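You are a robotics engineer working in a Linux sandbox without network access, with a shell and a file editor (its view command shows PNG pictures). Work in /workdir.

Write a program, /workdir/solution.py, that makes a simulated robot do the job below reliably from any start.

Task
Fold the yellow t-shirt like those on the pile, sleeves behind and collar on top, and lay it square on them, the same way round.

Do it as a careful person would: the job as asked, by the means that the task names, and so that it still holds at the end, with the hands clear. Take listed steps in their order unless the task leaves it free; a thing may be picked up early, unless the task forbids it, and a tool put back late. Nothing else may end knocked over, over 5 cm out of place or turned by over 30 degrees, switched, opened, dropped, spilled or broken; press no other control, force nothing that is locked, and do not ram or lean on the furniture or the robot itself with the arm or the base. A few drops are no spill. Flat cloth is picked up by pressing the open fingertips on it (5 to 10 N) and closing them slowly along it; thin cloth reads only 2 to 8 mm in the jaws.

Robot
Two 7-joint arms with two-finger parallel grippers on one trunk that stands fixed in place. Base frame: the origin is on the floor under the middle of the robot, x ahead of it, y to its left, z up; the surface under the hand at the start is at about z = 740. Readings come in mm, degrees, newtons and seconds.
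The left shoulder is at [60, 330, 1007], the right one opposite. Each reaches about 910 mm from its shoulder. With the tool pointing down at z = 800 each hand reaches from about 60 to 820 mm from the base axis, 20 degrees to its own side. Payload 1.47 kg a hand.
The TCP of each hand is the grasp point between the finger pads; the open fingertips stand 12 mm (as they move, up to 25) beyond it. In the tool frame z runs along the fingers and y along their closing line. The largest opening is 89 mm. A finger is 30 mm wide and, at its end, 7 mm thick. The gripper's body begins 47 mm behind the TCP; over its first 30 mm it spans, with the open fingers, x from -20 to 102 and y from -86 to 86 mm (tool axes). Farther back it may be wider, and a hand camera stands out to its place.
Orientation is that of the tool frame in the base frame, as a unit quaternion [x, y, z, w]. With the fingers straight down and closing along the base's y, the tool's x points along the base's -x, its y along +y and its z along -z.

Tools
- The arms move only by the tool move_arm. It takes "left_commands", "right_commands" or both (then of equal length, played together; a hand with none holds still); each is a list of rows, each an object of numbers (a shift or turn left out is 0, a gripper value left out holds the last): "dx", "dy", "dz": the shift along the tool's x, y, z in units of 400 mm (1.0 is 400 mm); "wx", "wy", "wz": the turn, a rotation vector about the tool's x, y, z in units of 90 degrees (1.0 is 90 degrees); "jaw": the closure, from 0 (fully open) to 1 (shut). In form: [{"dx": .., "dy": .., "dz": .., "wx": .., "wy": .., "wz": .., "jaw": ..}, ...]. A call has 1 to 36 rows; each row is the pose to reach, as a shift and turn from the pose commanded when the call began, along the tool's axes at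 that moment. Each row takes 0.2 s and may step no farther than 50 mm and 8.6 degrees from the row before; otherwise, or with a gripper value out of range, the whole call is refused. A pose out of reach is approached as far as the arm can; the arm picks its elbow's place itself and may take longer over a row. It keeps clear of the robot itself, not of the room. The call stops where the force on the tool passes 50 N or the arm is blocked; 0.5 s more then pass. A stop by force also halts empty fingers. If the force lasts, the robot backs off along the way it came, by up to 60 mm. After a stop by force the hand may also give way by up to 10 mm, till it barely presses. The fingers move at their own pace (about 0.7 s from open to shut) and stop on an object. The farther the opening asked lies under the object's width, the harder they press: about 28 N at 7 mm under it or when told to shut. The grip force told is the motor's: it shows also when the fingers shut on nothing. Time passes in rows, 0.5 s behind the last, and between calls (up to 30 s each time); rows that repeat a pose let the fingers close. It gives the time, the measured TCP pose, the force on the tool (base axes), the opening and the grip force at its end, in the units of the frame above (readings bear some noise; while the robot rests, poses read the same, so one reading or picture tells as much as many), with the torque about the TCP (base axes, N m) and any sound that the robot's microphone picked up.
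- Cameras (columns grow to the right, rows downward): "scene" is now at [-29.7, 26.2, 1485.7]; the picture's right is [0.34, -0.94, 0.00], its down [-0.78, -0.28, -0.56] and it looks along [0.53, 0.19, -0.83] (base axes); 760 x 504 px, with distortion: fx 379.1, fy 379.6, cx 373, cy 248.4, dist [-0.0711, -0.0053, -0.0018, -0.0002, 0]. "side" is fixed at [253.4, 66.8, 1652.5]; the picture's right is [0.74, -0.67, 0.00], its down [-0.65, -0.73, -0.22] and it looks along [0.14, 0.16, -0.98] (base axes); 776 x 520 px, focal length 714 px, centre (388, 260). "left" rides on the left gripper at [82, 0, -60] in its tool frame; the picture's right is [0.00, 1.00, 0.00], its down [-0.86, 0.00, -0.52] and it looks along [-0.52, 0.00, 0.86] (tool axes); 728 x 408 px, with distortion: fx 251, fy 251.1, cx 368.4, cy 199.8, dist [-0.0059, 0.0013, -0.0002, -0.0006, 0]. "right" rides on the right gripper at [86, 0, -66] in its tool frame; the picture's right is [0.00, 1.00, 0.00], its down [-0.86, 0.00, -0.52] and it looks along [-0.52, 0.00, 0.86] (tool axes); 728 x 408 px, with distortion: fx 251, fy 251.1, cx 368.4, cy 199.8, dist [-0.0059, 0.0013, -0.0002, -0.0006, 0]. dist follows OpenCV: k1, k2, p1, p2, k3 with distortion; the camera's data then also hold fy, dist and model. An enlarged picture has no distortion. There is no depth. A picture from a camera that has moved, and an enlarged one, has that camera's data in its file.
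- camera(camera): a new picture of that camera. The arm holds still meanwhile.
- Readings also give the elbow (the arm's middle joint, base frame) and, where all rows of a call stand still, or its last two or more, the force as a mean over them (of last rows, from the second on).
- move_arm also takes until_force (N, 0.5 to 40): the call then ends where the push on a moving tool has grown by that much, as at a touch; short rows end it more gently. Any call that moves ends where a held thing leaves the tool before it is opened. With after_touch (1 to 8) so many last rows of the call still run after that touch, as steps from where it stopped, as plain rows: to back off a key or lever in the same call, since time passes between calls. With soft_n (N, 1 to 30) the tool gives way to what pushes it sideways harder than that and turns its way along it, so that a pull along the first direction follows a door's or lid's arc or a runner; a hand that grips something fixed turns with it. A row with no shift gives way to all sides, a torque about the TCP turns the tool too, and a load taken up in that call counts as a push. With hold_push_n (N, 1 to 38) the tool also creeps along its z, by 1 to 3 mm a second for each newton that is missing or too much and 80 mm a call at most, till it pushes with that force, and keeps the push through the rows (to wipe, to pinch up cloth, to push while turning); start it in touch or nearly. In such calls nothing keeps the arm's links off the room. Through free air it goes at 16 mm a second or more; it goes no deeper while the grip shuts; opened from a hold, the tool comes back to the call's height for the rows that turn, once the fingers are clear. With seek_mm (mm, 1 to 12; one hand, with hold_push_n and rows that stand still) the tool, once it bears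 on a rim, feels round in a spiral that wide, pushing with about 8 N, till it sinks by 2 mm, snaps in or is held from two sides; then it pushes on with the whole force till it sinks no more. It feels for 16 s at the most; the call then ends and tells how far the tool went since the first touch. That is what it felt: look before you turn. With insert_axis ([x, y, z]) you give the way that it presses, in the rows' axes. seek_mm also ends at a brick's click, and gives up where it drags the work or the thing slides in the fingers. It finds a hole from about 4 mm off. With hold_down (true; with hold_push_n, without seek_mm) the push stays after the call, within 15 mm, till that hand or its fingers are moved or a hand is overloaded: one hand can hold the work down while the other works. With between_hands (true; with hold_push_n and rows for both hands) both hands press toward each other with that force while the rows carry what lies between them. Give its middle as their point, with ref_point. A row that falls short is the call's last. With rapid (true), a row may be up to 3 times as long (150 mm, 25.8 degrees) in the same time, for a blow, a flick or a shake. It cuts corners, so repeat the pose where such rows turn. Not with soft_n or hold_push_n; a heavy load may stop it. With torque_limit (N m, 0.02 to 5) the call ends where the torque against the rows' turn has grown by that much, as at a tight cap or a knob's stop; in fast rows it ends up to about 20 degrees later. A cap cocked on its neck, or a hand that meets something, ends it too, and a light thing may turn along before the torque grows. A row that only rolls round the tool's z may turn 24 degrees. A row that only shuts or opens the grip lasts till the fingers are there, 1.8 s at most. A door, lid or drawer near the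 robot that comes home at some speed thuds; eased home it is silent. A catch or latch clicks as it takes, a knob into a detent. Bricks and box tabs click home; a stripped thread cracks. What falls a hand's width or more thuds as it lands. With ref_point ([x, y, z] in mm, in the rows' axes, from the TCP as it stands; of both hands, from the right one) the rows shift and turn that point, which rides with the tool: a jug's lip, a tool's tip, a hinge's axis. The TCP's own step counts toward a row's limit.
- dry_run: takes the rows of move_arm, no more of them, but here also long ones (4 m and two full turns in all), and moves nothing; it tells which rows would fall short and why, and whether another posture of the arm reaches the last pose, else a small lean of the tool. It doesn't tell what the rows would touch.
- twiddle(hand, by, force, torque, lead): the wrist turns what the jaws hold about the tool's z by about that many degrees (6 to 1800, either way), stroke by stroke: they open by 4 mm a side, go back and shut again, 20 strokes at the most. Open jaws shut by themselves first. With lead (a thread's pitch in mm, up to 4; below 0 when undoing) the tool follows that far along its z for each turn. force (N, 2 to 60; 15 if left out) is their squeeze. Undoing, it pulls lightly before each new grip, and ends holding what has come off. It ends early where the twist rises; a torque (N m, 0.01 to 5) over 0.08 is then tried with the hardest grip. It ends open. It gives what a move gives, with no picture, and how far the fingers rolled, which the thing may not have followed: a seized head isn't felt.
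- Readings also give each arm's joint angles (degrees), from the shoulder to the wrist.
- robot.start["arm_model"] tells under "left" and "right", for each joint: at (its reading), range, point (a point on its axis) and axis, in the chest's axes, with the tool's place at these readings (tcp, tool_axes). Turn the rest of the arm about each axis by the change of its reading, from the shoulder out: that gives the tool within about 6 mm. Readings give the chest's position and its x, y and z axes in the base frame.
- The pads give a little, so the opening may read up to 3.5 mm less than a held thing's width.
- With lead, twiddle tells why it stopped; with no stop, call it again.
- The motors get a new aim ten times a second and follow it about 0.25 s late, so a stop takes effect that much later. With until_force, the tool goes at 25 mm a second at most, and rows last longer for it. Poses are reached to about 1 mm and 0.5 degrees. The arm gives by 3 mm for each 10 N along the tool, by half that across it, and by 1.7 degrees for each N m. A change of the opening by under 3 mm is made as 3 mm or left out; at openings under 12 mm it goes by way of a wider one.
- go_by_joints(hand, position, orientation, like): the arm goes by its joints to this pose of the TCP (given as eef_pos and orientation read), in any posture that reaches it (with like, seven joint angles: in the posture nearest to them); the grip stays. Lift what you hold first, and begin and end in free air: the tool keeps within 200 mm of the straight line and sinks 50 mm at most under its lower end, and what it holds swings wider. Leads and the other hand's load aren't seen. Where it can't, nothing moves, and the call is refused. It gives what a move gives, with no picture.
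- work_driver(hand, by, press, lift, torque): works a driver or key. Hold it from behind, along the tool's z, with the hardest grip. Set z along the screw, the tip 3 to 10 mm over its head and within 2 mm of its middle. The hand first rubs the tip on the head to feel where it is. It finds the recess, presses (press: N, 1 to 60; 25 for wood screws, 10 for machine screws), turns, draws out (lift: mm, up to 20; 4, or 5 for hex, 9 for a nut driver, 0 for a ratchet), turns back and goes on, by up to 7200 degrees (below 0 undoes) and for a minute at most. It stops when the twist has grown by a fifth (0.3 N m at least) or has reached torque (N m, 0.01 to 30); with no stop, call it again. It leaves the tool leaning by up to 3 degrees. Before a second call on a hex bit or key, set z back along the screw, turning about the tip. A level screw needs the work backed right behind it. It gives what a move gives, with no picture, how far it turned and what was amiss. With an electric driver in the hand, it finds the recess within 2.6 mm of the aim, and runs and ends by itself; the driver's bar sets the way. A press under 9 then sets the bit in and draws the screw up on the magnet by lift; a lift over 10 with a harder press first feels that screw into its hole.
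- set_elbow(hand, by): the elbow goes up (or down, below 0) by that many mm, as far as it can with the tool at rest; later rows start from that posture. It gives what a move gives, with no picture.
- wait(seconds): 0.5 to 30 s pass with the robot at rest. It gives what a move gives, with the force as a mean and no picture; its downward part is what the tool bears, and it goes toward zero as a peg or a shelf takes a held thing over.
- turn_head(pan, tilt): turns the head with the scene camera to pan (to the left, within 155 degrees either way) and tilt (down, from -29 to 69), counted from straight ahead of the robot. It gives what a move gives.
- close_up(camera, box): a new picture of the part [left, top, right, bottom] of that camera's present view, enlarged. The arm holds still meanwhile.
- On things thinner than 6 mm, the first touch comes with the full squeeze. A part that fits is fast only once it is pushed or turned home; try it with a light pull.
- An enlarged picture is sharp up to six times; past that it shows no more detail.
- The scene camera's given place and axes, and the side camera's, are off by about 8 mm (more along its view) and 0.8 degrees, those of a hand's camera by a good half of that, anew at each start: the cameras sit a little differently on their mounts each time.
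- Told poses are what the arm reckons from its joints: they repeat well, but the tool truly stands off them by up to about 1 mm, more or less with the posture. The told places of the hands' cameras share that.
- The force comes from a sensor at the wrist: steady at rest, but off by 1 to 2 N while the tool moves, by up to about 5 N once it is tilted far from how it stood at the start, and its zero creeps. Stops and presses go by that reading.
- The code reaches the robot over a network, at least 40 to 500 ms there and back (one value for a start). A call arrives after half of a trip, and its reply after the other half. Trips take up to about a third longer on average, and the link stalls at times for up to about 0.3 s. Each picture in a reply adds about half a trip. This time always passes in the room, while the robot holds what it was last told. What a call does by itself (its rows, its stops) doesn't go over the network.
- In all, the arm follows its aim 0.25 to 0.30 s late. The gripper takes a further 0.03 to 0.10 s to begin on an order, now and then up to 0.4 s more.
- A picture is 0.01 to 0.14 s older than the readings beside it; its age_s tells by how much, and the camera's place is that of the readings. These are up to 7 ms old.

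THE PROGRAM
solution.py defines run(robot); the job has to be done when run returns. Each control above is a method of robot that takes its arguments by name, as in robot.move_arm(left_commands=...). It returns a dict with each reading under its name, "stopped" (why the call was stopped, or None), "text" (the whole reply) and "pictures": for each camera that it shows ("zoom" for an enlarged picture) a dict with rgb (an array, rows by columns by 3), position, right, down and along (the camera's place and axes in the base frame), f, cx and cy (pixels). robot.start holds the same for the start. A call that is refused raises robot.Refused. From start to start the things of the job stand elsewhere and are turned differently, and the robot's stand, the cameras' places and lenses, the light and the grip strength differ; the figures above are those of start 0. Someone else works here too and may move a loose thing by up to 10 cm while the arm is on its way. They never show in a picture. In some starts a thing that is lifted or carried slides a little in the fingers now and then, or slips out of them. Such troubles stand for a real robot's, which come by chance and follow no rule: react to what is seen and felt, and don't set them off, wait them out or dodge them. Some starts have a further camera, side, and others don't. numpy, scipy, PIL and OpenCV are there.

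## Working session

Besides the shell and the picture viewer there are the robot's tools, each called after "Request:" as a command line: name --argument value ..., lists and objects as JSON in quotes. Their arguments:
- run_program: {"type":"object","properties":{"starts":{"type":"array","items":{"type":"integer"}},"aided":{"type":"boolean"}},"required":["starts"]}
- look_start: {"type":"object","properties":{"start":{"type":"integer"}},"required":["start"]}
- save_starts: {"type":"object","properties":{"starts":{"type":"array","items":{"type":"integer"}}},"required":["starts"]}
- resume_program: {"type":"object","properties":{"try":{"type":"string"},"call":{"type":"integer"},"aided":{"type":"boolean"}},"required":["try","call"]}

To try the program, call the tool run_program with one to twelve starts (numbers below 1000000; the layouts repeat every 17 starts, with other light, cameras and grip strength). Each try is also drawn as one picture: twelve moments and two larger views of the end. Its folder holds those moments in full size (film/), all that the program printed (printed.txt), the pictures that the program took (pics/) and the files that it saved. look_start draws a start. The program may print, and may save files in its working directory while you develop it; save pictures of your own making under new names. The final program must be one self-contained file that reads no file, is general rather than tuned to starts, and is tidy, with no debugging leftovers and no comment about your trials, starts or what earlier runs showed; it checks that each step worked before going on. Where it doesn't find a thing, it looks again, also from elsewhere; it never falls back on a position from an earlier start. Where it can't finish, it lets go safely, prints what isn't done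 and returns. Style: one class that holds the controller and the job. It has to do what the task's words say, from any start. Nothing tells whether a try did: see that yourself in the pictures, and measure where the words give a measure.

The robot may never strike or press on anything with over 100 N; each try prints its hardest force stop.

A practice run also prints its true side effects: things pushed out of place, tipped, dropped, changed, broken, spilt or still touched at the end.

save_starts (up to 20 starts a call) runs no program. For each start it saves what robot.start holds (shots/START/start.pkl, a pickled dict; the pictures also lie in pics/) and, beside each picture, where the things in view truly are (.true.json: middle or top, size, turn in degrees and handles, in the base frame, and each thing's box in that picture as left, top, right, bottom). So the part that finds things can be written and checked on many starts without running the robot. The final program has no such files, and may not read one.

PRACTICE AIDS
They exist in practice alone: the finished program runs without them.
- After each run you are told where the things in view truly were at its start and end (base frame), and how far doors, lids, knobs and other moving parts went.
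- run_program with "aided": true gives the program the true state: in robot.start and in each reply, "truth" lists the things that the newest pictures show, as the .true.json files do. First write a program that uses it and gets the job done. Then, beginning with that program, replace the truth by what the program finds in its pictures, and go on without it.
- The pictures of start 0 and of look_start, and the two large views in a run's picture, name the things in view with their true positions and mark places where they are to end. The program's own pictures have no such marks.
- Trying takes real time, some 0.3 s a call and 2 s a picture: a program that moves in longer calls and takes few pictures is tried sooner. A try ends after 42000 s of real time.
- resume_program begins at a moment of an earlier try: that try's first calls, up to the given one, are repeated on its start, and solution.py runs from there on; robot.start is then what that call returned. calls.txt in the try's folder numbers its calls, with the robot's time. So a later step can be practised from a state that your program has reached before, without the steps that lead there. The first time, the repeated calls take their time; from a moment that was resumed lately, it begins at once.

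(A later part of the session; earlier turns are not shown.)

```bash
cd /workdir; cat dev/job.py; cat dev/devtools.py; cat solution.py
```

```text
from base import *

PARK = {"left": dict(xy=(330, 500), z=260, side=20.0, lean=(0, 0)),
        "right": dict(xy=(330, -620), z=260, side=-20.0, lean=(0, 0))}
FOLD_ACROSS = 88.0
FOLD_DOWN = 222.0


class Job(Controller):
    V = {}

    def trace(self, *words):
        pass

    # ---- looking ----

    def find_pile(self, picture, near=None):
        """The pose of the pile's top shirt, or None."""
        eye, top = picture["position"], self.table + PILE_HEIGHT - 6

        def foot(points):
            return eye[:2] + (points - eye[:2]) * (eye[2] - top) / (eye[2] - self.table - 10)

        best = None
        for patch in patches(yellow(resample(picture, table_grid(top))), 25000):
            if near is not None and beyond_edge(patch, place(near, [(0, PILE_LENGTH / 2)]))[0] > 60:
                continue
            turns = [range(a - 42, a + 43, 6) for a in (0, 90, 180, 270)] if near is None else [near[2] + np.arange(-30, 31, 6)]
            for headings in turns:
                pose, share = fit_outline(patch, FOLDED_OUTLINE, headings, near, foot)
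                score = share + (10 * min(neckline(picture, pose, top + 4)[0], 0.03) if near is None else 0)
                if share > 0.52 and (best is None or score > best[0]):
                    best = score, pose
        return None if best is None else best[1]

    def find_front_edge(self, picture):
        """How far ahead the table begins."""
        colours = resample(picture, table_grid(self.table))[:, (GRID_Y > -250) & (GRID_Y < self.pile[1])]
        lab = cv2.cvtColor(cv2.GaussianBlur(colours, (0, 0), 0.8), cv2.COLOR_RGB2LAB).astype(float)
        change = np.percentile(np.linalg.norm((lab[6:] - lab[:-6]) * [1, 3, 3], axis=-1), 30, axis=1)
        ahead = GRID_X[3:-3]
        change[ahead > place(self.pile, FOLDED_OUTLINE)[:, 0].min()] = 0
        return ahead[change > 0.5 * change.max()].max() + 2

    def look(self, name="", z=4):
        """The loose shirt as a patch of the table, or None; keeps track of the pile."""
        picture = self.picture([(x, y, self.table) for x in (self.front - 40, self.front + 620)
                                for y in (self.lane - 480, self.pile[1] + 170)])
        pile = self.find_pile(picture, self.pile)
        if pile is not None:
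            self.pile = pile
        grid = table_grid(self.table + z)
        eye = picture["position"]
        hidden = np.zeros(grid.shape[:2], np.uint8)
        rim = place(self.pile, [(across * (PILE_HALF_WIDTH + 12), down) for across in (-1, 1) for down in (-14, PILE_LENGTH + 12)])
        rim = np.vstack([rim, eye[:2] + (rim - eye[:2]) * (eye[2] - self.table) / (eye[2] - self.table - PILE_HEIGHT)])
        cv2.fillConvexPoly(hidden, cv2.convexHull(((rim - grid[0, 0, :2]) / CELL)[:, ::-1].astype(np.int32)), 1)
        on_table = (grid[..., 0] > self.front - 40) & (grid[..., 0] < self.front + 700) & (grid[..., 1] < self.pile[1] + 130)
        found = patches(yellow(resample(picture, grid)) & on_table & (hidden == 0))
        self.trace("look", name, picture)
        return found[0] if found else None

    def shows_front(self, pose, z):
        picture = self.picture(at_height(place(pose, [(a, d) for a in (-130, 130) for d in (-40, 150)]), z))
        strength, shift = neckline(picture, pose, z)
        self.trace("look", "neck", picture)
        self.trace("neckline", round(strength, 3), shift)
        return strength > 0.025

    # ---- handling cloth ----

    def park(self, *first, hands=HANDS):
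        return self.go(*first, {"step": 130, **{hand: PARK[hand] for hand in hands}})

    def grip_for(self, hand, xy, outward, tilt, side, slack):
        """The camera's side and the lean with which a hand closes along a direction, its outer finger lower."""
        tip = np.r_[xy, self.table + 6]
        choices = sorted((abs(off) + 0.8 * abs(lean) + 0.25 * abs(wrap(outward + off + flip - side)), off, flip, lean)
                         for off in range(-slack, slack + 1, 5) for flip in (90, -90) for lean in range(-20, 51, 5))
        for _, off, flip, lean in choices:
            camera_side = outward + off + flip
            lean = lean * direction(camera_side) - tilt * direction(outward + off)
            stretch, roll = arm_stretch(hand, tip, tool_turn(camera_side, lean))
            if LEAST_STRETCH <= stretch <= MOST_STRETCH and abs(roll) < 140:
                return dict(side=camera_side, lean=lean)
        return dict(side=azimuth(tip - SHOULDER[hand]), lean=(0, 0))

    def pinch(self, spots, gap=26, tilt=6, thickness=6, over=80, push=7, slack=40, grips=None):
        """Pinches the cloth; spots gives each hand its place, its outer finger's side and its camera's best side."""
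        above = {hand: dict(grips[hand] if grips else self.grip_for(hand, xy, outward, tilt, side, slack), xy=xy, z=over, gap=gap)
                 for hand, (xy, outward, side) in spots.items()}
        self.trace("pinch", {hand: (np.round(a["xy"]), round(a["side"]), np.round(a["lean"])) for hand, a in above.items()})
        self.go({"step": 130, **above}, {"step": 50, **{hand: dict(z=thickness + 3) for hand in spots}})
        if max(np.linalg.norm(self.tip(hand)[:2] - above[hand]["xy"]) for hand in spots) > 12:
            return False
        gaps = [gap] * 3 + list(np.linspace(gap, 9, 2 + int((gap - 9) / 8))) + [0] * 3
        self.go(*({hand: dict(xy=self.aim[hand]["xy"] + 0.6 * (-1) ** k * direction(self.aim[hand]["side"]), gap=opening)
                   for hand in spots} for k, opening in enumerate(gaps)), hold_push_n=push)
        self.trace("pinched", {hand: round(self.aim[hand]["z"], 1) for hand in spots})
        return self.holds(*spots)

    def letting_go(self, hands, sweep=(0, 0), start=None):
        """The legs that open the hands, brush the held edge flat and lift clear."""
        aims = {hand: (start or self.aim)[hand] for hand in hands}
        legs = [{hand: dict(gap=22, z=aims[hand]["z"] + rise) for hand in hands} for rise in (0.7, 1.5)]
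        if np.any(sweep):
            legs.append({"step": 20, **{hand: dict(xy=aims[hand]["xy"] + sweep) for hand in hands}})
        return legs + [{"step": 45, **{hand: dict(z=aims[hand]["z"] + 70) for hand in hands}}]

    def pair(self, middle, width, z, bearing=90, **more):
        """Aims for both hands, with the left one in this direction from the right."""
        return {hand: dict(xy=np.asarray(middle) + SIDE[hand] * width / 2 * direction(bearing), z=z,
                           **{key: value[hand] if isinstance(value, dict) else value for key, value in more.items()})
                for hand in HANDS}

    def width(self):
        return float(np.linalg.norm(self.tip("left") - self.tip("right")))

    def raised(self, hands, by):
        return {hand: dict(z=self.aim[hand]["z"] + by) for hand in hands}

    def turn_over(self, targets, z, lean=(0, 0)):
        """Carries what the hands hold in an arc to these places."""
        starts = {hand: self.aim[hand] for hand in targets}
        way = max(np.linalg.norm(targets[hand] - starts[hand]["xy"]) for hand in targets)
        count = max(4, int(np.ceil(way * 1.5 / 42)))
        legs = []
        for k in range(1, count + 1):
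            along, up = (1 - np.cos(np.pi * k / count)) / 2, np.sin(np.pi * k / count)
            legs.append({hand: dict(xy=aim["xy"] + (targets[hand] - aim["xy"]) * along,
                                    z=aim["z"] + (z - aim["z"]) * k / count + 0.38 * way * up,
                                    lean=aim["lean"] + np.asarray(lean) * k / count) for hand, aim in starts.items()})
        self.go(*legs)
        return self.holds(*targets)

    # ---- spreading ----

    def draw_out(self, cloth):
        """Takes the corner that sticks out farthest and lays the shirt out behind it."""
        middle = cloth.points.mean(0)
        xy, way = tip_of(cloth.points, unit(cloth.points[np.argmax(np.linalg.norm(cloth.points - middle, axis=1))] - middle), 12)
        if not self.pinch({"left": (xy, way + 90, -60)}, gap=20, tilt=0, thickness=12, over=130, slack=90):
            return False
        start, end = np.array([max(self.front, 330), -380]), np.array([max(self.front, 330) + 340, 75])
        self.go(self.raised(["left"], 90), {"step": 100, "left": dict(xy=start, z=530, side=-100, lean=(0, 0))}, {"rows": 1},
                {"step": 60, "left": dict(xy=start + 0.5 * (end - start), z=280, side=-115, lean=(0, 0))},
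                {"step": 60, "left": dict(xy=end, z=20, side=-125, lean=(0, 0))})
        return self.holds("left")

    def take_far_corner(self, hand, cloth, outward):
        xy, way = tip_of(cloth.points, outward)
        return self.pinch({hand: (xy, way + 90, -90)}, gap=24, tilt=0, thickness=8, slack=90)

    def hang(self, length, free_end, width=None):
        """Lifts the shirt in both hands, over the place where its free end is to come down."""
        x = max(free_end - 75, 215)
        lean = (-max(0, (330 - x) / 5), 0)
        self.go(self.raised(HANDS, 50),
                {"step": 85, **self.pair((x, self.lane), width or self.width() - 10, length + 25, side=self.sides, lean=lean)})
        if width is None and self.holds(*HANDS):
            self.go({"step": 5, **self.pair((x, self.lane), max(self.width() + 10, 495), length + 25)}, until_force=2.0)
        self.trace("hang", round(self.width()))
        return self.holds(*HANDS)

    def lay(self, length, free_end):
        """Lays the hanging shirt down, away from the robot, drawing its free end smooth."""
        width, x0, x1 = self.width() - 4, self.aim["left"]["xy"][0], free_end + length
        self.go({"step": 48, **self.pair((x0 + 0.42 * (x1 - x0), self.lane), width, 0.64 * length, lean=(0, 0))},
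                {"step": 48, **self.pair((x1 - 18, self.lane), width, 32, lean=(-20, 0))},
                self.pair((x1, self.lane), width, 6, lean=(-20, 0)))
        return self.holds(*HANDS)

    def take_hem(self, cloth, hem, swapped=False):
        corners = [place(hem, (across, 60)) for across in (-136, 136)]
        corners.sort(key=lambda xy: -xy[0] if swapped else -xy[1])
        edges = [edge_of(cloth.points, xy, hem[2]) for xy in corners]
        if any(edge is None for edge in edges):
            return False
        side = 0 if swapped else -90
        held = self.pinch({hand: (edge - self.V.get("hem_inset", 5) * direction(hem[2]), hem[2], side) for hand, edge in zip(HANDS, edges)})
        turn = 90 - azimuth(self.tip("left") - self.tip("right"))
        self.sides = {hand: self.aim[hand]["side"] + turn for hand in HANDS}
        return held

    def swap_hands(self, width):
        """Lays the hem down pointing at the robot, so that each hand can take the other's corner."""
        x = max(self.front + 175, 480)
        sides = {hand: self.aim[hand]["side"] for hand in HANDS}

        def at(y, z, turn):
            return self.pair((x, y), width, z, 90 + turn, side={hand: sides[hand] + turn for hand in HANDS}, lean=(0, 0))

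        self.go(self.raised(HANDS, 50), {"step": 85, **at(-230, LENGTH + 10, 0)}, {"step": 60, **at(-210, 330, 50)},
                {"step": 60, **at(-100, 140, 70)}, {"step": 50, **at(0, 30, 90)}, at(20, 6, 90))
        self.park(*self.letting_go(HANDS, sweep=np.array([0, 25])))
        cloth = self.look("swap")
        if cloth is None:
            return False
        return self.take_hem(cloth, np.array([x, 30, 90]), swapped=True)

    def spread_out(self):
        """Gets the shirt to lie flat on its front, collar to the robot and hem in the hands; gives its pose."""
        collar_end, hem_end = max(self.front - 5, 275), max(self.front + 40, 330)
        by_hem, cloth = None, self.look("heap")
        for turn in range(self.V.get("turns", 9)):
            held = [hand for hand in HANDS if self.holds(hand)]
            self.trace("turn", turn, held, by_hem)
            if cloth is None:
                return None
            if len(held) == 2:
                length, free_end = (LENGTH - 15, collar_end) if by_hem else (350, hem_end)
                if self.hang(length, free_end, by_hem):
                    self.trace("hanging")
                    self.lay(length, free_end)
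                cloth = self.look("laid")
                if cloth is None or not self.holds(*HANDS):
                    by_hem = None
                    continue
                pose, flat = fit_outline(cloth, SHIRT_OUTLINE, range(150, 211, 6))
                hem, square = fit_outline(cloth, HEM_OUTLINE, range(138, 223, 6))
                self.trace("fits", np.round(pose), round(flat, 2), np.round(hem), round(square, 2))
                if flat > 0.72 and by_hem:
                    if not self.shows_front(pose, self.table + 4):
                        return pose
                    self.swap_hands(by_hem)
                    by_hem = self.width() + 10
                elif square > 0.78:
                    self.go(*self.letting_go(HANDS))
                    self.take_hem(cloth, hem)
                    by_hem = self.width() + 10
                else:
                    by_hem, xy = None, tip_of(cloth.points, direction(180))[0]
                    hand = min(HANDS, key=lambda hand: np.linalg.norm(self.tip(hand)[:2] - xy))
                    self.go(*self.letting_go([hand]))
                    self.take_far_corner(hand, cloth, direction(180))
                    self.sides = {hand: -90 for hand in HANDS}
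            elif len(held) == 1 and self.V.get("_rope"):
                self.V["_rope"] = False
                away = np.linalg.norm(cloth.points - self.tip(held[0])[:2], axis=1)
                self.take_far_corner(OTHER[held[0]], cloth, unit(cloth.points[away.argmax()] - self.tip(held[0])[:2]))
                by_hem, self.sides = None, {hand: -90 for hand in HANDS}
            else:
                if turn:
                    self.park(*self.letting_go(HANDS))
                    cloth = self.look("again")
                hem, square = fit_outline(cloth, HEM_OUTLINE)
                if square > 0.85 and abs(wrap(hem[2] - 180)) < 60:
                    self.take_hem(cloth, hem)
                    by_hem = self.width() + 10
                elif square > 0.85 and abs(wrap(hem[2] - 90)) < 30:
                    self.take_hem(cloth, hem, swapped=True)
                    by_hem = self.width() + 10
                else:
                    self.V["_rope"] = self.draw_out(cloth)
                    cloth = self.look("rope")
        return None

    # ---- folding ----

    def fold_edges(self, cloth, pose, rows, slant, fold_at, heights, shift=0):
        """Pinches what lies farthest out on each side within these rows of the pattern, and folds it in."""
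        across, down = unplace(pose, cloth.points).T
        points = cloth.points[(down > rows[0]) & (down < rows[1])]
        spots = {}
        for hand in HANDS:
            outward = pose[2] - SIDE[hand] * (90 + slant)
            reach = points @ direction(outward)
            edge = edge_of(points, points[reach > reach.max() - 14].mean(0), outward)
            spots[hand] = (edge - 5 * direction(outward), outward, 0)
        self.pinch(spots)
        for hand, z in zip(HANDS, heights):
            inward = SIDE[hand] * direction(pose[2] + 90)
            if self.holds(hand):
                beyond = -SIDE[hand] * unplace(pose, self.aim[hand]["xy"])[0] - fold_at
                self.trace("fold", hand, round(beyond))
                self.turn_over({hand: self.aim[hand]["xy"] + inward * (2 * beyond - 22) + shift * direction(pose[2])}, z)
            self.park(*self.letting_go([hand], sweep=inward * self.V.get("sweep", 25)), hands=[hand])

    def fold_sides(self, pose):
        self.fold_edges(self.cloth, pose, (365, 400), 0, self.V.get("hem_at", 80), (10, 10))
        cloth = self.look("hems")
        self.fold_edges(cloth, pose, (40, 205), 25, self.V.get("sleeve_at", 92), (12, 17))
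        return self.look("sleeves", 8)

    def fold_in_half(self, cloth, pose):
        across, down = unplace(pose, cloth.points).T
        top = np.percentile(down[abs(across) < 60], 0.3)
        spots = {}
        for hand in HANDS:
            sign = -SIDE[hand]
            end = np.percentile(down[abs(sign * across - 62) < 12], 99.5)
            edge = edge_of(cloth.points, place(pose, (0, end - 20)), pose[2] + sign * 90)
            spots[hand] = (edge - 9 * direction(pose[2] + sign * 90), pose[2] + sign * 90, 0)
        if not self.pinch(spots, gap=34, tilt=10, thickness=12, slack=20):
            return False
        targets = {}
        for hand in HANDS:
            across, down = unplace(pose, self.aim[hand]["xy"])
            targets[hand] = place(pose, (across + 4 * np.sign(across), 2 * (top + FOLD_DOWN) - down + self.V.get("loop", 85)))
        self.trace("half", round(top))
        held = self.turn_over(targets, 28)
        self.park(*self.letting_go(HANDS))
        return held

    def splayed(self, lean, bearing=90):
        return {hand: np.asarray(lean) - SIDE[hand] * self.V.get("splay", 10) * direction(bearing) for hand in HANDS}

    def straighten(self):
        for hand in HANDS:
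            if abs(self.state[hand + "_joint angles"][2]) > 40:
                self.go_by_joints(hand, **PARK[hand])

    def stack(self, cloth, pose):
        gap, outward = self.V.get("gap", 44), pose[2] + 180
        across, down = unplace(pose, cloth.points).T
        middle = np.percentile(across[down > down.max() - 50], [0.5, 99.5]).mean()
        edges = {hand: edge_of(cloth.points, place(pose, (middle - SIDE[hand] * 69, 100)), outward) for hand in HANDS}
        length = np.mean([unplace(pose, edge)[1] for edge in edges.values()]) - np.percentile(down[abs(across) < 60], 0.3)
        leans = self.splayed(-self.V.get("tilt", 12) * direction(outward), pose[2] - 90)
        if not self.pinch({hand: (edge - (gap / 2 - 9) * direction(outward), outward, 0) for hand, edge in edges.items()},
                          gap=gap, thickness=20, push=self.V.get("push", 8),
                          grips={hand: dict(side=pose[2] - 90, lean=leans[hand]) for hand in HANDS}):
            return False
        self.trace("hands")
        self.trace("length", round(length), round(middle))
        width = self.width() + self.V.get("taut", 6)
        start = (self.aim["left"]["xy"] + self.aim["right"]["xy"]) / 2
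        bearing = azimuth(self.aim["left"]["xy"] - self.aim["right"]["xy"])
        hanging, toward = length - 5, direction(pose[2])
        clear = hanging + PILE_HEIGHT + 25
        upright = self.splayed((0, 0), bearing)
        self.go({"step": 35, **self.pair(start + 0.3 * hanging * toward, width, 0.55 * hanging, bearing)},
                {"step": 35, **self.pair(start + 0.75 * hanging * toward, width, hanging, bearing, lean=upright)},
                {"step": 35, **self.pair(start + 0.75 * hanging * toward, width, clear, bearing, lean=upright)})
        self.trace("hanging")
        pile = self.pile
        ahead = direction(pile[2])

        def at(down, z, lean=0):
            return {"step": 32, **self.pair(place(pile, (0, down)), width, PILE_HEIGHT + z, pile[2] + 90,
                                            lean=self.splayed(lean * ahead, pile[2] + 90), side=pile[2] + 90)}

        end = (PILE_LENGTH + length) / 2 - 5
        self.go(at(-25, clear - PILE_HEIGHT), {"rows": 1})
        self.trace("hanging")
        self.go(at(-25, hanging - 18), at(0.4 * hanging, 0.66 * hanging, 10))
        self.trace("hanging")
        self.go(at(end - 16, 40, 25), at(end, 12, 25))
        self.park(*self.letting_go(HANDS, sweep=-ahead * self.V.get("last_sweep", 0)))
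        return True

    def get_ready(self):
        self.go_by_joints("right", xy=(480, -480), z=135)
        self.go_by_joints("left", xy=(600, 200), z=165)
        self.face(0, 55)
        self.calibrate()
        self.park()
        picture = self.picture()
        self.pile = self.find_pile(picture)
        self.front = self.find_front_edge(picture)
        self.lane = min(place(self.pile, FOLDED_OUTLINE)[:, 1].min() - 280, 0)
        self.trace("look", "survey", picture)
        self.trace("ready", self.mount.round(2), self.pile.round(1), self.front, self.lane)

    def work(self):
        self.get_ready()
        pose = self.spread_out()
        if pose is None:
            return
        self.park(*self.letting_go(HANDS, sweep=-direction(pose[2]) * 30))
        self.fold(pose)

    def fold(self, pose):
        self.cloth = self.look("flat")
        pose = fit_outline(self.cloth, SHIRT_OUTLINE, range(150, 211, 6), near=pose)[0]
        self.fold_in_half(self.fold_sides(pose), pose)
        self.straighten()
        self.stack(self.look("half", 14), pose)
        self.trace("look", "placed", self.picture(at_height(place(self.pile, [(a, d) for a in (-200, 200) for d in (-80, 320)]), self.table + 50)))
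import os, pickle, time
from job import *
np.set_printoptions(precision=1, suppress=True, linewidth=200)
def log(*a):
    with open('log.txt','a') as f: f.write(' '.join(str(x) for x in a)+'\n')
class Traced:
    n=0; k=0; t0=None; hand_pics=True
    def call(s,control,**kw):
        t0=time.time(); s.t0=s.t0 or t0; s.n+=1; truth=s.state.get('truth')
        try: r=super().call(control,**kw)
        except s.robot.Refused as e: log(f'#{s.n} {control} REFUSED {e}'); raise
        if not r.get('truth'): s.state['truth']=truth
        if control in('close_up','camera'): return r
        extra=[l[:230] for l in r['text'].split('\n') if l and not l.startswith(('t:','left_','right_','chest','head','left joints','right joints','taken')) and l!=r.get('stopped')]
        log(f'#{s.n} {control} rows {max(len(kw.get(h+"_commands",[])) for h in HANDS)} wall {time.time()-t0:.0f}/{time.time()-s.t0:.0f} t={r.get("t")}',*(['STOP',str(r['stopped'])[:200]] if r.get('stopped') else []),*extra)
        for h in HANDS:
            if h+'_commands' in kw or kw.get('hand')==h:
                log('     ',h[0],s.tip(h)-[0,0,740],'F',r[h+'_force'],'gap',r[h+'_finger_gap'],r[h+'_gripper_force'],'q',np.round(r[h+'_joint angles']).astype(int).tolist())
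        return r
    def go(s,*a,**k):
        ok=super().go(*a,**k)
        if not ok and not k: log('   NOT THERE')
        return ok
    def save(s,name,p):
        s.k+=1; pickle.dump((p,s.state.get('truth'),{k:v for k,v in s.state.items() if k not in('pictures','arm_model','truth')}),open(f'v{s.k:02d}_{name}.pkl','wb')); log('   view',s.k,name)
    def trace(s,what,*a):
        if what=='look': return s.save(*a)
        if what=='hanging':
            mid=(s.tip('left')+s.tip('right'))/2; w=s.width()/2+110
            if s.hand_pics and s.width()<200: s.save('wrist',s.call('camera',camera='left')['pictures']['left'])
            return s.save('hang',s.picture([[mid[0]+dx,mid[1]+dy,z] for dx in(-90,90) for dy in(-w,w) for z in(s.table,mid[2]+50)]))
        if what=='hands':
            mid=(s.tip('left')+s.tip('right'))/2
            return s.save('grip',s.picture([mid+[dx,dy,dz] for dx in(-60,60) for dy in(-120,120) for dz in(0,50)]))
        log('  ',what,*a)
    def restore(s,run):
        import re
        m=re.search(r'ready \[([^\]]*)\] \[([^\]]*)\] (\S+) (\S+)',open(f'/workdir/runs/{run}/log.txt').read())
        s.mount,s.pile=[np.array(m.group(k).split(),float) for k in(1,2)]; s.front,s.lane=float(m.group(3)),float(m.group(4))
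        log('   ready',s.mount,s.pile,s.front,s.lane)
        s.call('wait',seconds=0.5); s.picture()
        for h in HANDS:
            g=s.state[h+'_finger_gap']; s.aim[h]=dict(side=0.,gap=0 if g<12 else g); s.take_stock(h)
import sys; sys.path.insert(0,'/workdir/dev')
import traceback
from devtools import *
class X(Traced,Job): pass
def run(robot):
    g=X(robot); g.V={}
    try: g.restore('012_start6'); g.fold(None)
    except Exception: log(traceback.format_exc())
```

```bash
cd /workdir; for s in 0 1 2 3 4 6 7 8 10 11 13 14; do echo "== $s"; grep -E "pinch|turn |fits|hang |gap|neckline" runs/012_start$s/log.txt | awk '/pinched/{print prev2; print prev; next} /turn |fits|neckline/{print; next} /pinch /{print; next} {prev2=prev; prev=$0}' | cut -c1-150 | sed -e 's/array//g' -e 's/F \[[^]]*\]//' -e 's/q \[.*//' | head -32; done | head -330
```

```text
== 0
   turn 0 [] None
   pinch {'left': (([476.,  52.]), -78, ([ 0., -0.]))}
      l [476.8  51.6  15.6]  gap 20.1 0.0 
      l [477.   51.3   4.2]  gap 2.7 28.2 
   turn 1 ['left'] None
   pinch {'right': (([ 374., -181.]), 25, ([0., 0.]))}
      r [ 373.2 -181.1   12. ]  gap 23.7 0.1 
      r [ 377.3 -181.     3.1]  gap 5.1 4.4 
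   turn 2 ['left', 'right'] None
   fits [402.  34. 170.] 0.42 [416.  12. 177.] 0.95
   pinch {'left': (([433., 147.]), 267, ([ 6., -0.])), 'right': (([ 414., -124.]), 267, ([ 6., -0.]))}
      l [436.9 146.1   1.1]  gap 4.8 4.0 
      r [ 417.1 -123.2    2.4]  gap 3.6 3.8 
   turn 3 ['left', 'right'] 280.025177477623
   fits [280. -34. 184.] 0.71 [303.  71. 158.] 0.61
   pinch {'left': (([294.,  12.]), 359, ([0., 0.]))}
      l [294.4  10.6  11. ]  gap 24.9 0.2 
      l [295.2  11.8   1.3]  gap 3.3 27.7 
   turn 4 ['left', 'right'] None
   fits [483. -30. 172.] 0.41 [507.  10. 162.] 0.67
   pinch {'right': (([ 475., -120.]), 21, ([0., 0.]))}
      r [ 474.5 -119.2   11.1]  gap 22.5 0.0 
      r [ 476.1 -119.9    2.6]  gap 1.5 28.2 
   turn 5 ['left', 'right'] None
   fits [503.  44. 152.] 0.35 [515.   3. 158.] 0.52
   pinch {'right': (([ 474., -139.]), 31, ([0., 0.]))}
      r [ 473.5 -139.9   11.7]  gap 24.9 0.1 
      r [ 474.8 -136.5    3.3]  gap 2.7 3.5 
   turn 6 ['left', 'right'] None
   fits [ 586. -174.  223.] 0.41 [562.  78. 151.] 0.41
   pinch {'right': (([ 560., -113.]), 4, ([0., 0.]))}
      r [ 560.6 -112.3   11.6]  gap 24.9 0.0 
== 1
   turn 0 [] None
   pinch {'left': (([492.,  42.]), 349, ([0., 0.]))}
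      l [490.1  42.6  15.1]  gap 20.5 0.0 
      l [493.3  40.7   2.6]  gap 3.5 3.0 
   turn 1 ['left'] None
   pinch {'right': (([ 456., -234.]), 31, ([0., 0.]))}
      r [ 454.8 -235.5   11. ]  gap 24.3 0.0 
      r [ 457.7 -233.5    2.4]  gap 4.1 27.8 
   turn 2 ['left', 'right'] None
   fits [ 463. -209.  185.] 0.35 [ 478. -162.  181.] 0.89
   pinch {'left': (([482., -26.]), 271, ([6., 0.])), 'right': (([ 488., -298.]), 271, ([6., 0.]))}
      l [484.6 -27.    1.7]  gap 2.7 6.6 
      r [ 491.7 -298.8    1.9]  gap 3.5 5.2 
   turn 3 ['left', 'right'] 281.93346153998874
   fits [ 346. -167.  181.] 0.94 [377. -68. 154.] 0.64
   neckline 0.003 [-12  13]
   pinch {'left': (([482.,  48.]), -24, ([-2., -5.]))}
      l [480.3  47.   11.8]  gap 25.7 0.0 
      l [482.6  46.    1.3]  gap 3.2 5.3 
   pinch {'left': (([756., -10.]), 1, ([20., -6.]))}
      l [757.4 -10.7  15.5]  gap 26.5 0.1 
      l [760.5 -11.1   4.7]  gap 0.0 22.5 
   pinch {'right': (([ 503., -363.]), 386, ([-3.,  5.]))}
      r [ 501.9 -363.    12.6]  gap 24.8 0.0 
      r [ 504.3 -361.9    1.5]  gap 3.5 9.0 
   pinch {'right': (([ 758., -312.]), 361, ([5., 6.]))}
      r [ 758.4 -312.8   12.2]  gap 24.8 0.1 
      r [ 760.8 -312.4    1.2]  gap 0.0 21.1 
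   pinch {'left': (([766., -78.]), 1, ([ 35., -10.])), 'right': (([ 734., -300.]), 361, ([-0., 10.]))}
      l [777.7 -82.2  12.5]  gap 3.2 27.4 
      r [ 735.2 -296.5    2. ]  gap 2.4 24.6 
   pinch {'left': (([ 370., -102.]), -89, ([ 12., -10.])), 'right': (([ 430., -286.]), -89, ([12., 10.]))}
== 2
   turn 0 [] None
   pinch {'left': (([432., -26.]), 349, ([0., 0.]))}
      l [431.2 -26.3  15.2]  gap 19.5 0.0 
      l [433.6 -28.1   3. ]  gap 2.9 2.7 
   turn 1 ['left'] None
   pinch {'right': (([ 420., -247.]), -107, ([-0.,  0.]))}
      r [ 420.2 -246.1   11.5]  gap 23.7 0.0 
      r [ 422.9 -247.7    2.2]  gap 4.4 4.2 
   turn 2 ['left', 'right'] None
   fits [390. -80. 170.] 0.38 [405. -94. 175.] 0.98
   pinch {'left': (([426.,  40.]), 265, ([ 6., -1.])), 'right': (([ 400., -231.]), 265, ([ 6., -1.]))}
      l [429.   38.9   2.1]  gap 4.7 3.9 
      r [ 402.5 -230.5    1.5]  gap 3.1 6.3 
   turn 3 ['left', 'right'] 280.6937470628194
   fits [ 279. -183.  184.] 0.76 [315. -88. 163.] 0.68
   neckline 0.002 [-12  12]
   pinch {'left': (([407.,  41.]), -22, ([-2., -6.]))}
      l [407.1  41.9   9. ]  gap 24.7 0.1 
      l [408.1  38.3   1.7]  gap 3.9 2.6 
   pinch {'left': (([683.,  -8.]), 3, ([ 5., -6.]))}
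      l [683.4  -8.1  10.9]  gap 25.2 0.0 
      l [685.3  -7.9   1.4]  gap 0.0 22.8 
   pinch {'right': (([ 440., -333.]), 388, ([-3.,  5.]))}
      r [ 441.3 -333.4   10.3]  gap 26.0 0.1 
      r [ 441.  -331.7    3.1]  gap 4.4 7.5 
   pinch {'right': (([ 692., -308.]), 363, ([-0.,  6.]))}
      r [ 692.2 -307.    11. ]  gap 26.5 0.0 
      r [ 694.3 -306.1    1. ]  gap 1.6 28.0 
   pinch {'left': (([ 320., -125.]), -87, ([  7., -10.])), 'right': (([ 316., -264.]), -87, ([ 5., 10.]))}
      l [ 323.7 -129.4    4. ]  gap 0.8 28.1 
      r [ 318.2 -261.     3.5]  gap 2.3 27.8 
   pinch {'left': (([710., -86.]), -87, ([-11., -11.])), 'right': (([ 734., -242.]), -87, ([-13.,   9.]))}
== 3
   turn 0 [] None
   pinch {'left': (([426., -40.]), 359, ([0., 0.]))}
      l [426.  -40.1  14.5]  gap 19.7 0.1 
      l [427.7 -42.5   3. ]  gap 2.4 8.9 
   turn 1 ['left'] None
   pinch {'right': (([ 401., -209.]), -118, ([-0.,  0.]))}
      r [ 400.4 -209.2   11. ]  gap 23.5 0.1 
      r [ 402.9 -207.6    3. ]  gap 6.1 2.4 
   turn 2 ['left', 'right'] None
   fits [440. -22. 147.] 0.54 [ 414. -103.  169.] 0.63
   pinch {'right': (([ 405., -232.]), 11, ([0., 0.]))}
      r [ 405.1 -233.5    9.6]  gap 24.8 0.1 
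      r [ 407.2 -232.5    2.6]  gap 3.7 6.5 
   turn 3 ['left', 'right'] None
   fits [402. -75. 164.] 0.42 [ 411. -117.  173.] 0.95
   pinch {'left': (([437.,  17.]), 263, ([ 6., -1.])), 'right': (([ 396., -252.]), 263, ([ 6., -1.]))}
      l [439.4  15.    1.8]  gap 3.1 3.2 
      r [ 400.6 -252.4    2.2]  gap 4.1 3.7 
   turn 4 ['left', 'right'] 280.2300769403882
   fits [ 284. -175.  182.] 0.93 [311. -73. 158.] 0.65
   neckline 0.001 [-10  13]
   pinch {'left': (([416.,  47.]), -23, ([-2., -6.]))}
      l [415.1  45.7  11.4]  gap 24.8 0.1 
      l [417.7  45.1   2.1]  gap 4.4 4.1 
   pinch {'left': (([688., -16.]), 2, ([ 5., -6.]))}
      l [689.3 -18.1  14.1]  gap 26.5 0.2 
      l [689.8 -14.2   1.8]  gap 0.0 17.1 
   pinch {'right': (([ 458., -377.]), 387, ([-3.,  5.]))}
      r [ 456.6 -377.    11.1]  gap 25.8 0.0 
      r [ 459.3 -375.2    4.2]  gap 3.1 1.7 
   pinch {'right': (([ 703., -310.]), 362, ([-0.,  6.]))}
      r [ 702.8 -311.1   10.2]  gap 25.5 0.1 
== 4
   turn 0 [] None
   pinch {'left': (([537.,  47.]), 332, ([0., 0.]))}
      l [536.9  46.6  15.9]  gap 20.1 0.1 
      l [538.9  45.1   2.7]  gap 2.3 6.2 
   turn 1 ['left'] None
   pinch {'right': (([ 421., -218.]), 22, ([0., 0.]))}
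      r [ 418.5 -219.1   11.7]  gap 23.6 0.0 
      r [ 422.8 -217.7    4.6]  gap 4.9 3.5 
   turn 2 ['left', 'right'] None
   fits [ 421. -156.  178.] 0.39 [ 434. -116.  181.] 0.97
   pinch {'left': (([440.,  21.]), 271, ([6., 0.])), 'right': (([ 446., -251.]), 271, ([6., 0.]))}
      l [443.3  20.    2.1]  gap 3.0 5.0 
      r [ 449.9 -251.     2.5]  gap 2.7 7.4 
   turn 3 ['left', 'right'] 281.01406836977696
   fits [ 298. -116.  180.] 0.88 [329. -14. 153.] 0.64
   neckline 0.002 [20  8]
   pinch {'left': (([462., 107.]), -25, ([-3., -5.]))}
      l [461.2 106.1  12.5]  gap 24.7 0.0 
      l [462.6 105.    1.7]  gap 3.0 6.1 
   pinch {'right': (([ 447., -349.]), 385, ([-3.,  5.]))}
      r [ 446.1 -348.4   10.6]  gap 25.5 0.2 
      r [ 447.8 -348.2    2.3]  gap 4.6 3.6 
   pinch {'left': (([674., -52.]), 0, ([  5., -10.])), 'right': (([ 710., -200.]), 360, ([ 0., 10.]))}
      l [676.3 -57.1   5.7]  gap 2.7 28.2 
      r [ 711.3 -196.1    2.5]  gap 2.3 22.2 
   pinch {'left': (([506., -46.]), 90, ([-12., -10.])), 'right': (([ 514., -200.]), 90, ([-12.,  10.]))}
      l [503.7 -50.    8.6]  gap 2.7 3.5 
      r [ 511.1 -197.7    9.9]  gap 4.2 27.9 
== 6
   turn 0 [] None
   pinch {'left': (([509.,  26.]), 5, ([0., 0.]))}
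      l [508.   26.7  15.4]  gap 20.0 0.0 
      l [510.6  24.1   2.8]  gap 2.7 4.0 
   turn 1 ['left'] None
   pinch {'right': (([ 348., -180.]), 16, ([0., 0.]))}
      r [ 346.6 -182.6    9.7]  gap 24.0 0.1 
      r [ 348.3 -178.8    2.5]  gap 3.5 4.7 
   turn 2 ['left', 'right'] None
   fits [407.  -6. 164.] 0.42 [417. -47. 174.] 0.9
   pinch {'left': (([441.,  87.]), 264, ([ 6., -1.])), 'right': (([ 415., -183.]), 264, ([ 6., -1.]))}
      l [443.7  86.6   1.8]  gap 6.5 3.4 
      r [ 417.8 -182.3    2.1]  gap 3.2 3.2 
   turn 3 ['left', 'right'] 280.10773354625763
   fits [303. -80. 176.] 0.95 [342.  14. 151.] 0.64
   neckline 0.004 [ 8 -2]
   pinch {'left': (([458., 119.]), -29, ([-3., -5.]))}
      l [457.9 119.7   8.8]  gap 25.9 0.0 
      l [458.5 117.4   1.8]  gap 3.5 3.6 
   pinch {'left': (([722.,  40.]), -4, ([10., -7.]))}
      l [722.6  39.1  15.1]  gap 25.9 0.0 
      l [725.3  41.1   2.9]  gap 0.0 22.8 
   pinch {'right': (([ 408., -328.]), 381, ([-2.,  6.]))}
      r [ 408.8 -328.4   11.5]  gap 24.8 0.1 
      r [ 408.3 -327.8    1.7]  gap 4.1 6.1 
   pinch {'right': (([ 699., -260.]), 356, ([0., 6.]))}
      r [ 698.2 -260.8    9.6]  gap 25.1 0.1 
      r [ 701.5 -256.8    1.6]  gap 1.6 27.7 
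   pinch {'left': (([724., -12.]), -4, ([  9., -11.])), 'right': (([ 695., -192.]), 356, ([ 1., 10.]))}
      l [728.4 -16.    6.1]  gap 4.3 27.9 
      r [ 697.7 -189.2    3.4]  gap 5.1 5.2 
   pinch {'left': (([495., -25.]), 86, ([-13.,  -9.])), 'right': (([ 507., -167.]), 86, ([-11.,  11.]))}
== 7
   turn 0 [] None
   pinch {'left': (([ 475., -132.]), -50, ([ 0., -0.]))}
      l [ 476.7 -130.9   13.4]  gap 19.6 0.1 
      l [ 475.8 -133.2    6. ]  gap 2.8 9.8 
   turn 1 ['left'] None
   pinch {'right': (([ 382., -194.]), -116, ([-0.,  0.]))}
      r [ 383.  -195.2   11.3]  gap 24.0 0.1 
      r [ 383.6 -193.4    2.2]  gap 3.6 9.7 
   turn 2 ['left', 'right'] None
   fits [398. -69. 166.] 0.42 [ 409. -103.  175.] 0.98
   pinch {'left': (([429.,  31.]), 265, ([ 6., -1.])), 'right': (([ 404., -239.]), 265, ([ 6., -1.]))}
      l [432.8  30.4   2.4]  gap 3.2 5.0 
      r [ 407.7 -238.8    1.5]  gap 3.6 4.4 
   turn 3 ['left', 'right'] 280.3588879492307
   fits [ 284. -166.  182.] 0.85 [310. -69. 156.] 0.66
   neckline 0.063 [ 6 -3]
   pinch {'left': (([616.,  28.]), 0, ([-0., -6.])), 'right': (([344.,  26.]), 0, ([-0., -6.]))}
      l [618.   24.4   2.3]  gap 6.0 3.6 
      r [345.9  25.    1.1]  gap 3.2 5.9 
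   turn 4 ['left', 'right'] 282.04792344280503
   fits [ 279. -149.  179.] 0.99 [306. -91. 165.] 0.39
   neckline 0.002 [-6  2]
   pinch {'left': (([441.,  35.]), -27, ([-3., -5.]))}
      l [439.8  36.1   9.2]  gap 25.2 0.1 
      l [442.6  31.7   3.8]  gap 4.0 27.9 
   pinch {'left': (([698.,  -6.]), -2, ([ 5., -6.]))}
      l [698.1  -7.1  14.2]  gap 25.6 0.1 
      l [699.2  -5.1   1.9]  gap 0.0 22.8 
   pinch {'right': (([ 445., -344.]), 383, ([-2.,  6.]))}
      r [ 443.1 -343.    10.9]  gap 26.0 0.0 
      r [ 446.  -342.5    2.1]  gap 3.6 25.5 
   pinch {'right': (([ 688., -308.]), 358, ([0., 6.]))}
== 8
   turn 0 [] None
   pinch {'left': (([448., 138.]), 351, ([0., 0.]))}
      l [447.8 137.4  15.4]  gap 20.0 0.1 
      l [449.4 137.6   2.7]  gap 2.1 27.5 
   turn 1 ['left'] None
   pinch {'right': (([ 501., -247.]), -125, ([-0.,  0.]))}
      r [ 500.4 -248.5   11.3]  gap 23.7 0.1 
      r [ 502.6 -246.7    3.7]  gap 6.4 9.4 
   turn 2 ['left', 'right'] None
   fits [413. -44. 179.] 0.41 [428.   8. 180.] 0.96
   pinch {'left': (([432., 144.]), 270, ([6., 0.])), 'right': (([ 436., -128.]), 270, ([6., 0.]))}
      l [434.7 144.3   1.8]  gap 1.6 27.7 
      r [ 439.2 -127.2    1.8]  gap 5.3 3.3 
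   turn 3 ['left', 'right'] 281.53089589248344
   fits [276. -53. 185.] 0.8 [287.  18. 162.] 0.63
   neckline 0.006 [-10  11]
   pinch {'left': (([405., 147.]), -20, ([-2., -6.]))}
      l [405.8 147.3  10.9]  gap 25.3 0.2 
      l [406.6 146.    4.2]  gap 3.9 6.0 
   pinch {'right': (([ 480., -208.]), 390, ([-3.,  5.]))}
      r [ 477.8 -208.4   12.3]  gap 24.4 0.0 
      r [ 480.7 -205.8    1.7]  gap 2.3 28.2 
   pinch {'left': (([299.,  16.]), -85, ([ 7., -9.])), 'right': (([ 315., -121.]), -85, ([ 5., 10.]))}
      l [303.2  10.5   3.4]  gap 0.0 23.5 
      r [ 318.7 -117.     2.8]  gap 0.0 23.1 
   pinch {'left': (([709.,  48.]), -85, ([-11., -11.])), 'right': (([693., -92.]), -85, ([-13.,   9.]))}
      l [711.3  41.    8.5]  gap 2.8 7.6 
      r [692.4 -85.7   6.3]  gap 3.9 8.6 
== 10
   turn 0 [] None
   pinch {'left': (([493.,  41.]), 5, ([0., 0.]))}
      l [494.9  40.6  16.7]  gap 19.9 0.0 
      l [494.6  39.4   2.8]  gap 2.0 11.0 
   turn 1 ['left'] None
   pinch {'right': (([ 466., -225.]), -124, ([-0.,  0.]))}
      r [ 465.2 -226.8   10. ]  gap 23.8 0.1 
      r [ 468.2 -224.3    2.3]  gap 2.0 21.8 
   turn 2 ['left', 'right'] None
   fits [507. -33. 159.] 0.59 [512. -61. 170.] 0.63
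   pinch {'right': (([ 503., -200.]), 23, ([0., 0.]))}
      r [ 502.5 -201.1   11.6]  gap 25.0 0.1 
      r [ 504.3 -200.8    1.9]  gap 2.3 21.7 
   turn 3 ['left', 'right'] None
   fits [501. -50. 168.] 0.41 [512. -77. 175.] 0.99
   pinch {'left': (([529.,  58.]), 265, ([ 6., -1.])), 'right': (([ 503., -213.]), 265, ([ 6., -1.]))}
      l [532.7  57.3   2. ]  gap 1.2 21.5 
      r [ 505.6 -212.3    1.8]  gap 5.1 4.6 
   turn 4 ['left', 'right'] 280.8999360298971
   fits [ 386. -154.  185.] 0.69 [395. -96. 166.] 0.61
   pinch {'right': (([ 397., -111.]), 354, ([0., 0.]))}
      r [ 396.9 -112.1   10.9]  gap 25.4 0.1 
      r [ 399.4 -109.6    2.1]  gap 2.3 22.1 
   turn 5 ['left', 'right'] None
   turn 6 ['right'] None
   pinch {'left': (([625.,  36.]), 263, ([ 0., -0.]))}
      l [624.9  36.4  13.5]  gap 18.7 0.1 
      l [626.9  35.6   2.1]  gap 1.2 1.5 
   turn 7 [] None
   pinch {'left': (([626.,  41.]), 252, ([ 0., -0.]))}
      l [623.7  40.   14.2]  gap 21.4 0.1 
      l [627.7  39.5   2. ]  gap 3.9 2.6 
== 11
   turn 0 [] None
   pinch {'left': (([515.,  80.]), 341, ([0., 0.]))}
      l [516.1  80.1  16.1]  gap 20.0 0.0 
      l [517.1  79.3   2.7]  gap 1.9 22.9 
   turn 1 ['left'] None
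   pinch {'right': (([ 436., -199.]), 29, ([0., 0.]))}
      r [ 434.2 -199.2   11. ]  gap 24.4 0.0 
      r [ 437.5 -198.4    2.3]  gap 2.2 7.3 
   turn 2 ['left', 'right'] None
   fits [526.  39. 146.] 0.62 [496. -48. 169.] 0.64
   pinch {'right': (([ 487., -193.]), 37, ([0., 0.]))}
      r [ 486.3 -193.2   11.7]  gap 22.6 0.1 
      r [ 488.5 -192.5    2.4]  gap 3.3 6.2 
   turn 3 ['left', 'right'] None
   fits [511. -44. 167.] 0.41 [523. -77. 175.] 0.94
   pinch {'left': (([538.,  58.]), 265, ([ 6., -0.])), 'right': (([ 514., -213.]), 265, ([ 6., -0.]))}
      l [541.9  57.2   1.6]  gap 0.0 22.5 
      r [ 517.6 -212.5    1.8]  gap 3.7 9.6 
   turn 4 ['right'] 280.85299271000997
   pinch {'left': (([548.,  50.]), 261, ([ 6., -1.])), 'right': (([ 505., -219.]), 261, ([ 6., -1.]))}
      l [551.5  48.6   2.5]  gap 3.7 8.1 
      r [ 507.5 -218.9    1.9]  gap 3.3 7.1 
   turn 5 ['left', 'right'] 281.0104562589953
   fits [ 388. -124.  182.] 0.99 [404. -56. 160.] 0.6
   neckline 0.002 [ 2 10]
   pinch {'left': (([532.,  58.]), -23, ([-2., -6.]))}
      l [532.5  57.9  12.6]  gap 25.2 0.0 
      l [534.4  55.8   3.3]  gap 3.7 28.1 
   pinch {'left': (([797.,  40.]), 2, ([25., -5.]))}
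      l [797.4  38.2  17.9]  gap 25.2 0.0 
      l [803.4  39.    6.6]  gap 0.0 22.9 
   pinch {'right': (([ 538., -297.]), 387, ([-3.,  5.]))}
== 13
   turn 0 [] None
   pinch {'left': (([434.,   7.]), 353, ([0., 0.]))}
      l [432.2   5.5  16.5]  gap 20.5 0.1 
      l [435.6   5.1   3.1]  gap 2.9 12.3 
   turn 1 ['left'] None
   pinch {'right': (([ 417., -238.]), -123, ([-0.,  0.]))}
      r [ 415.9 -237.5   12.7]  gap 24.5 0.1 
```

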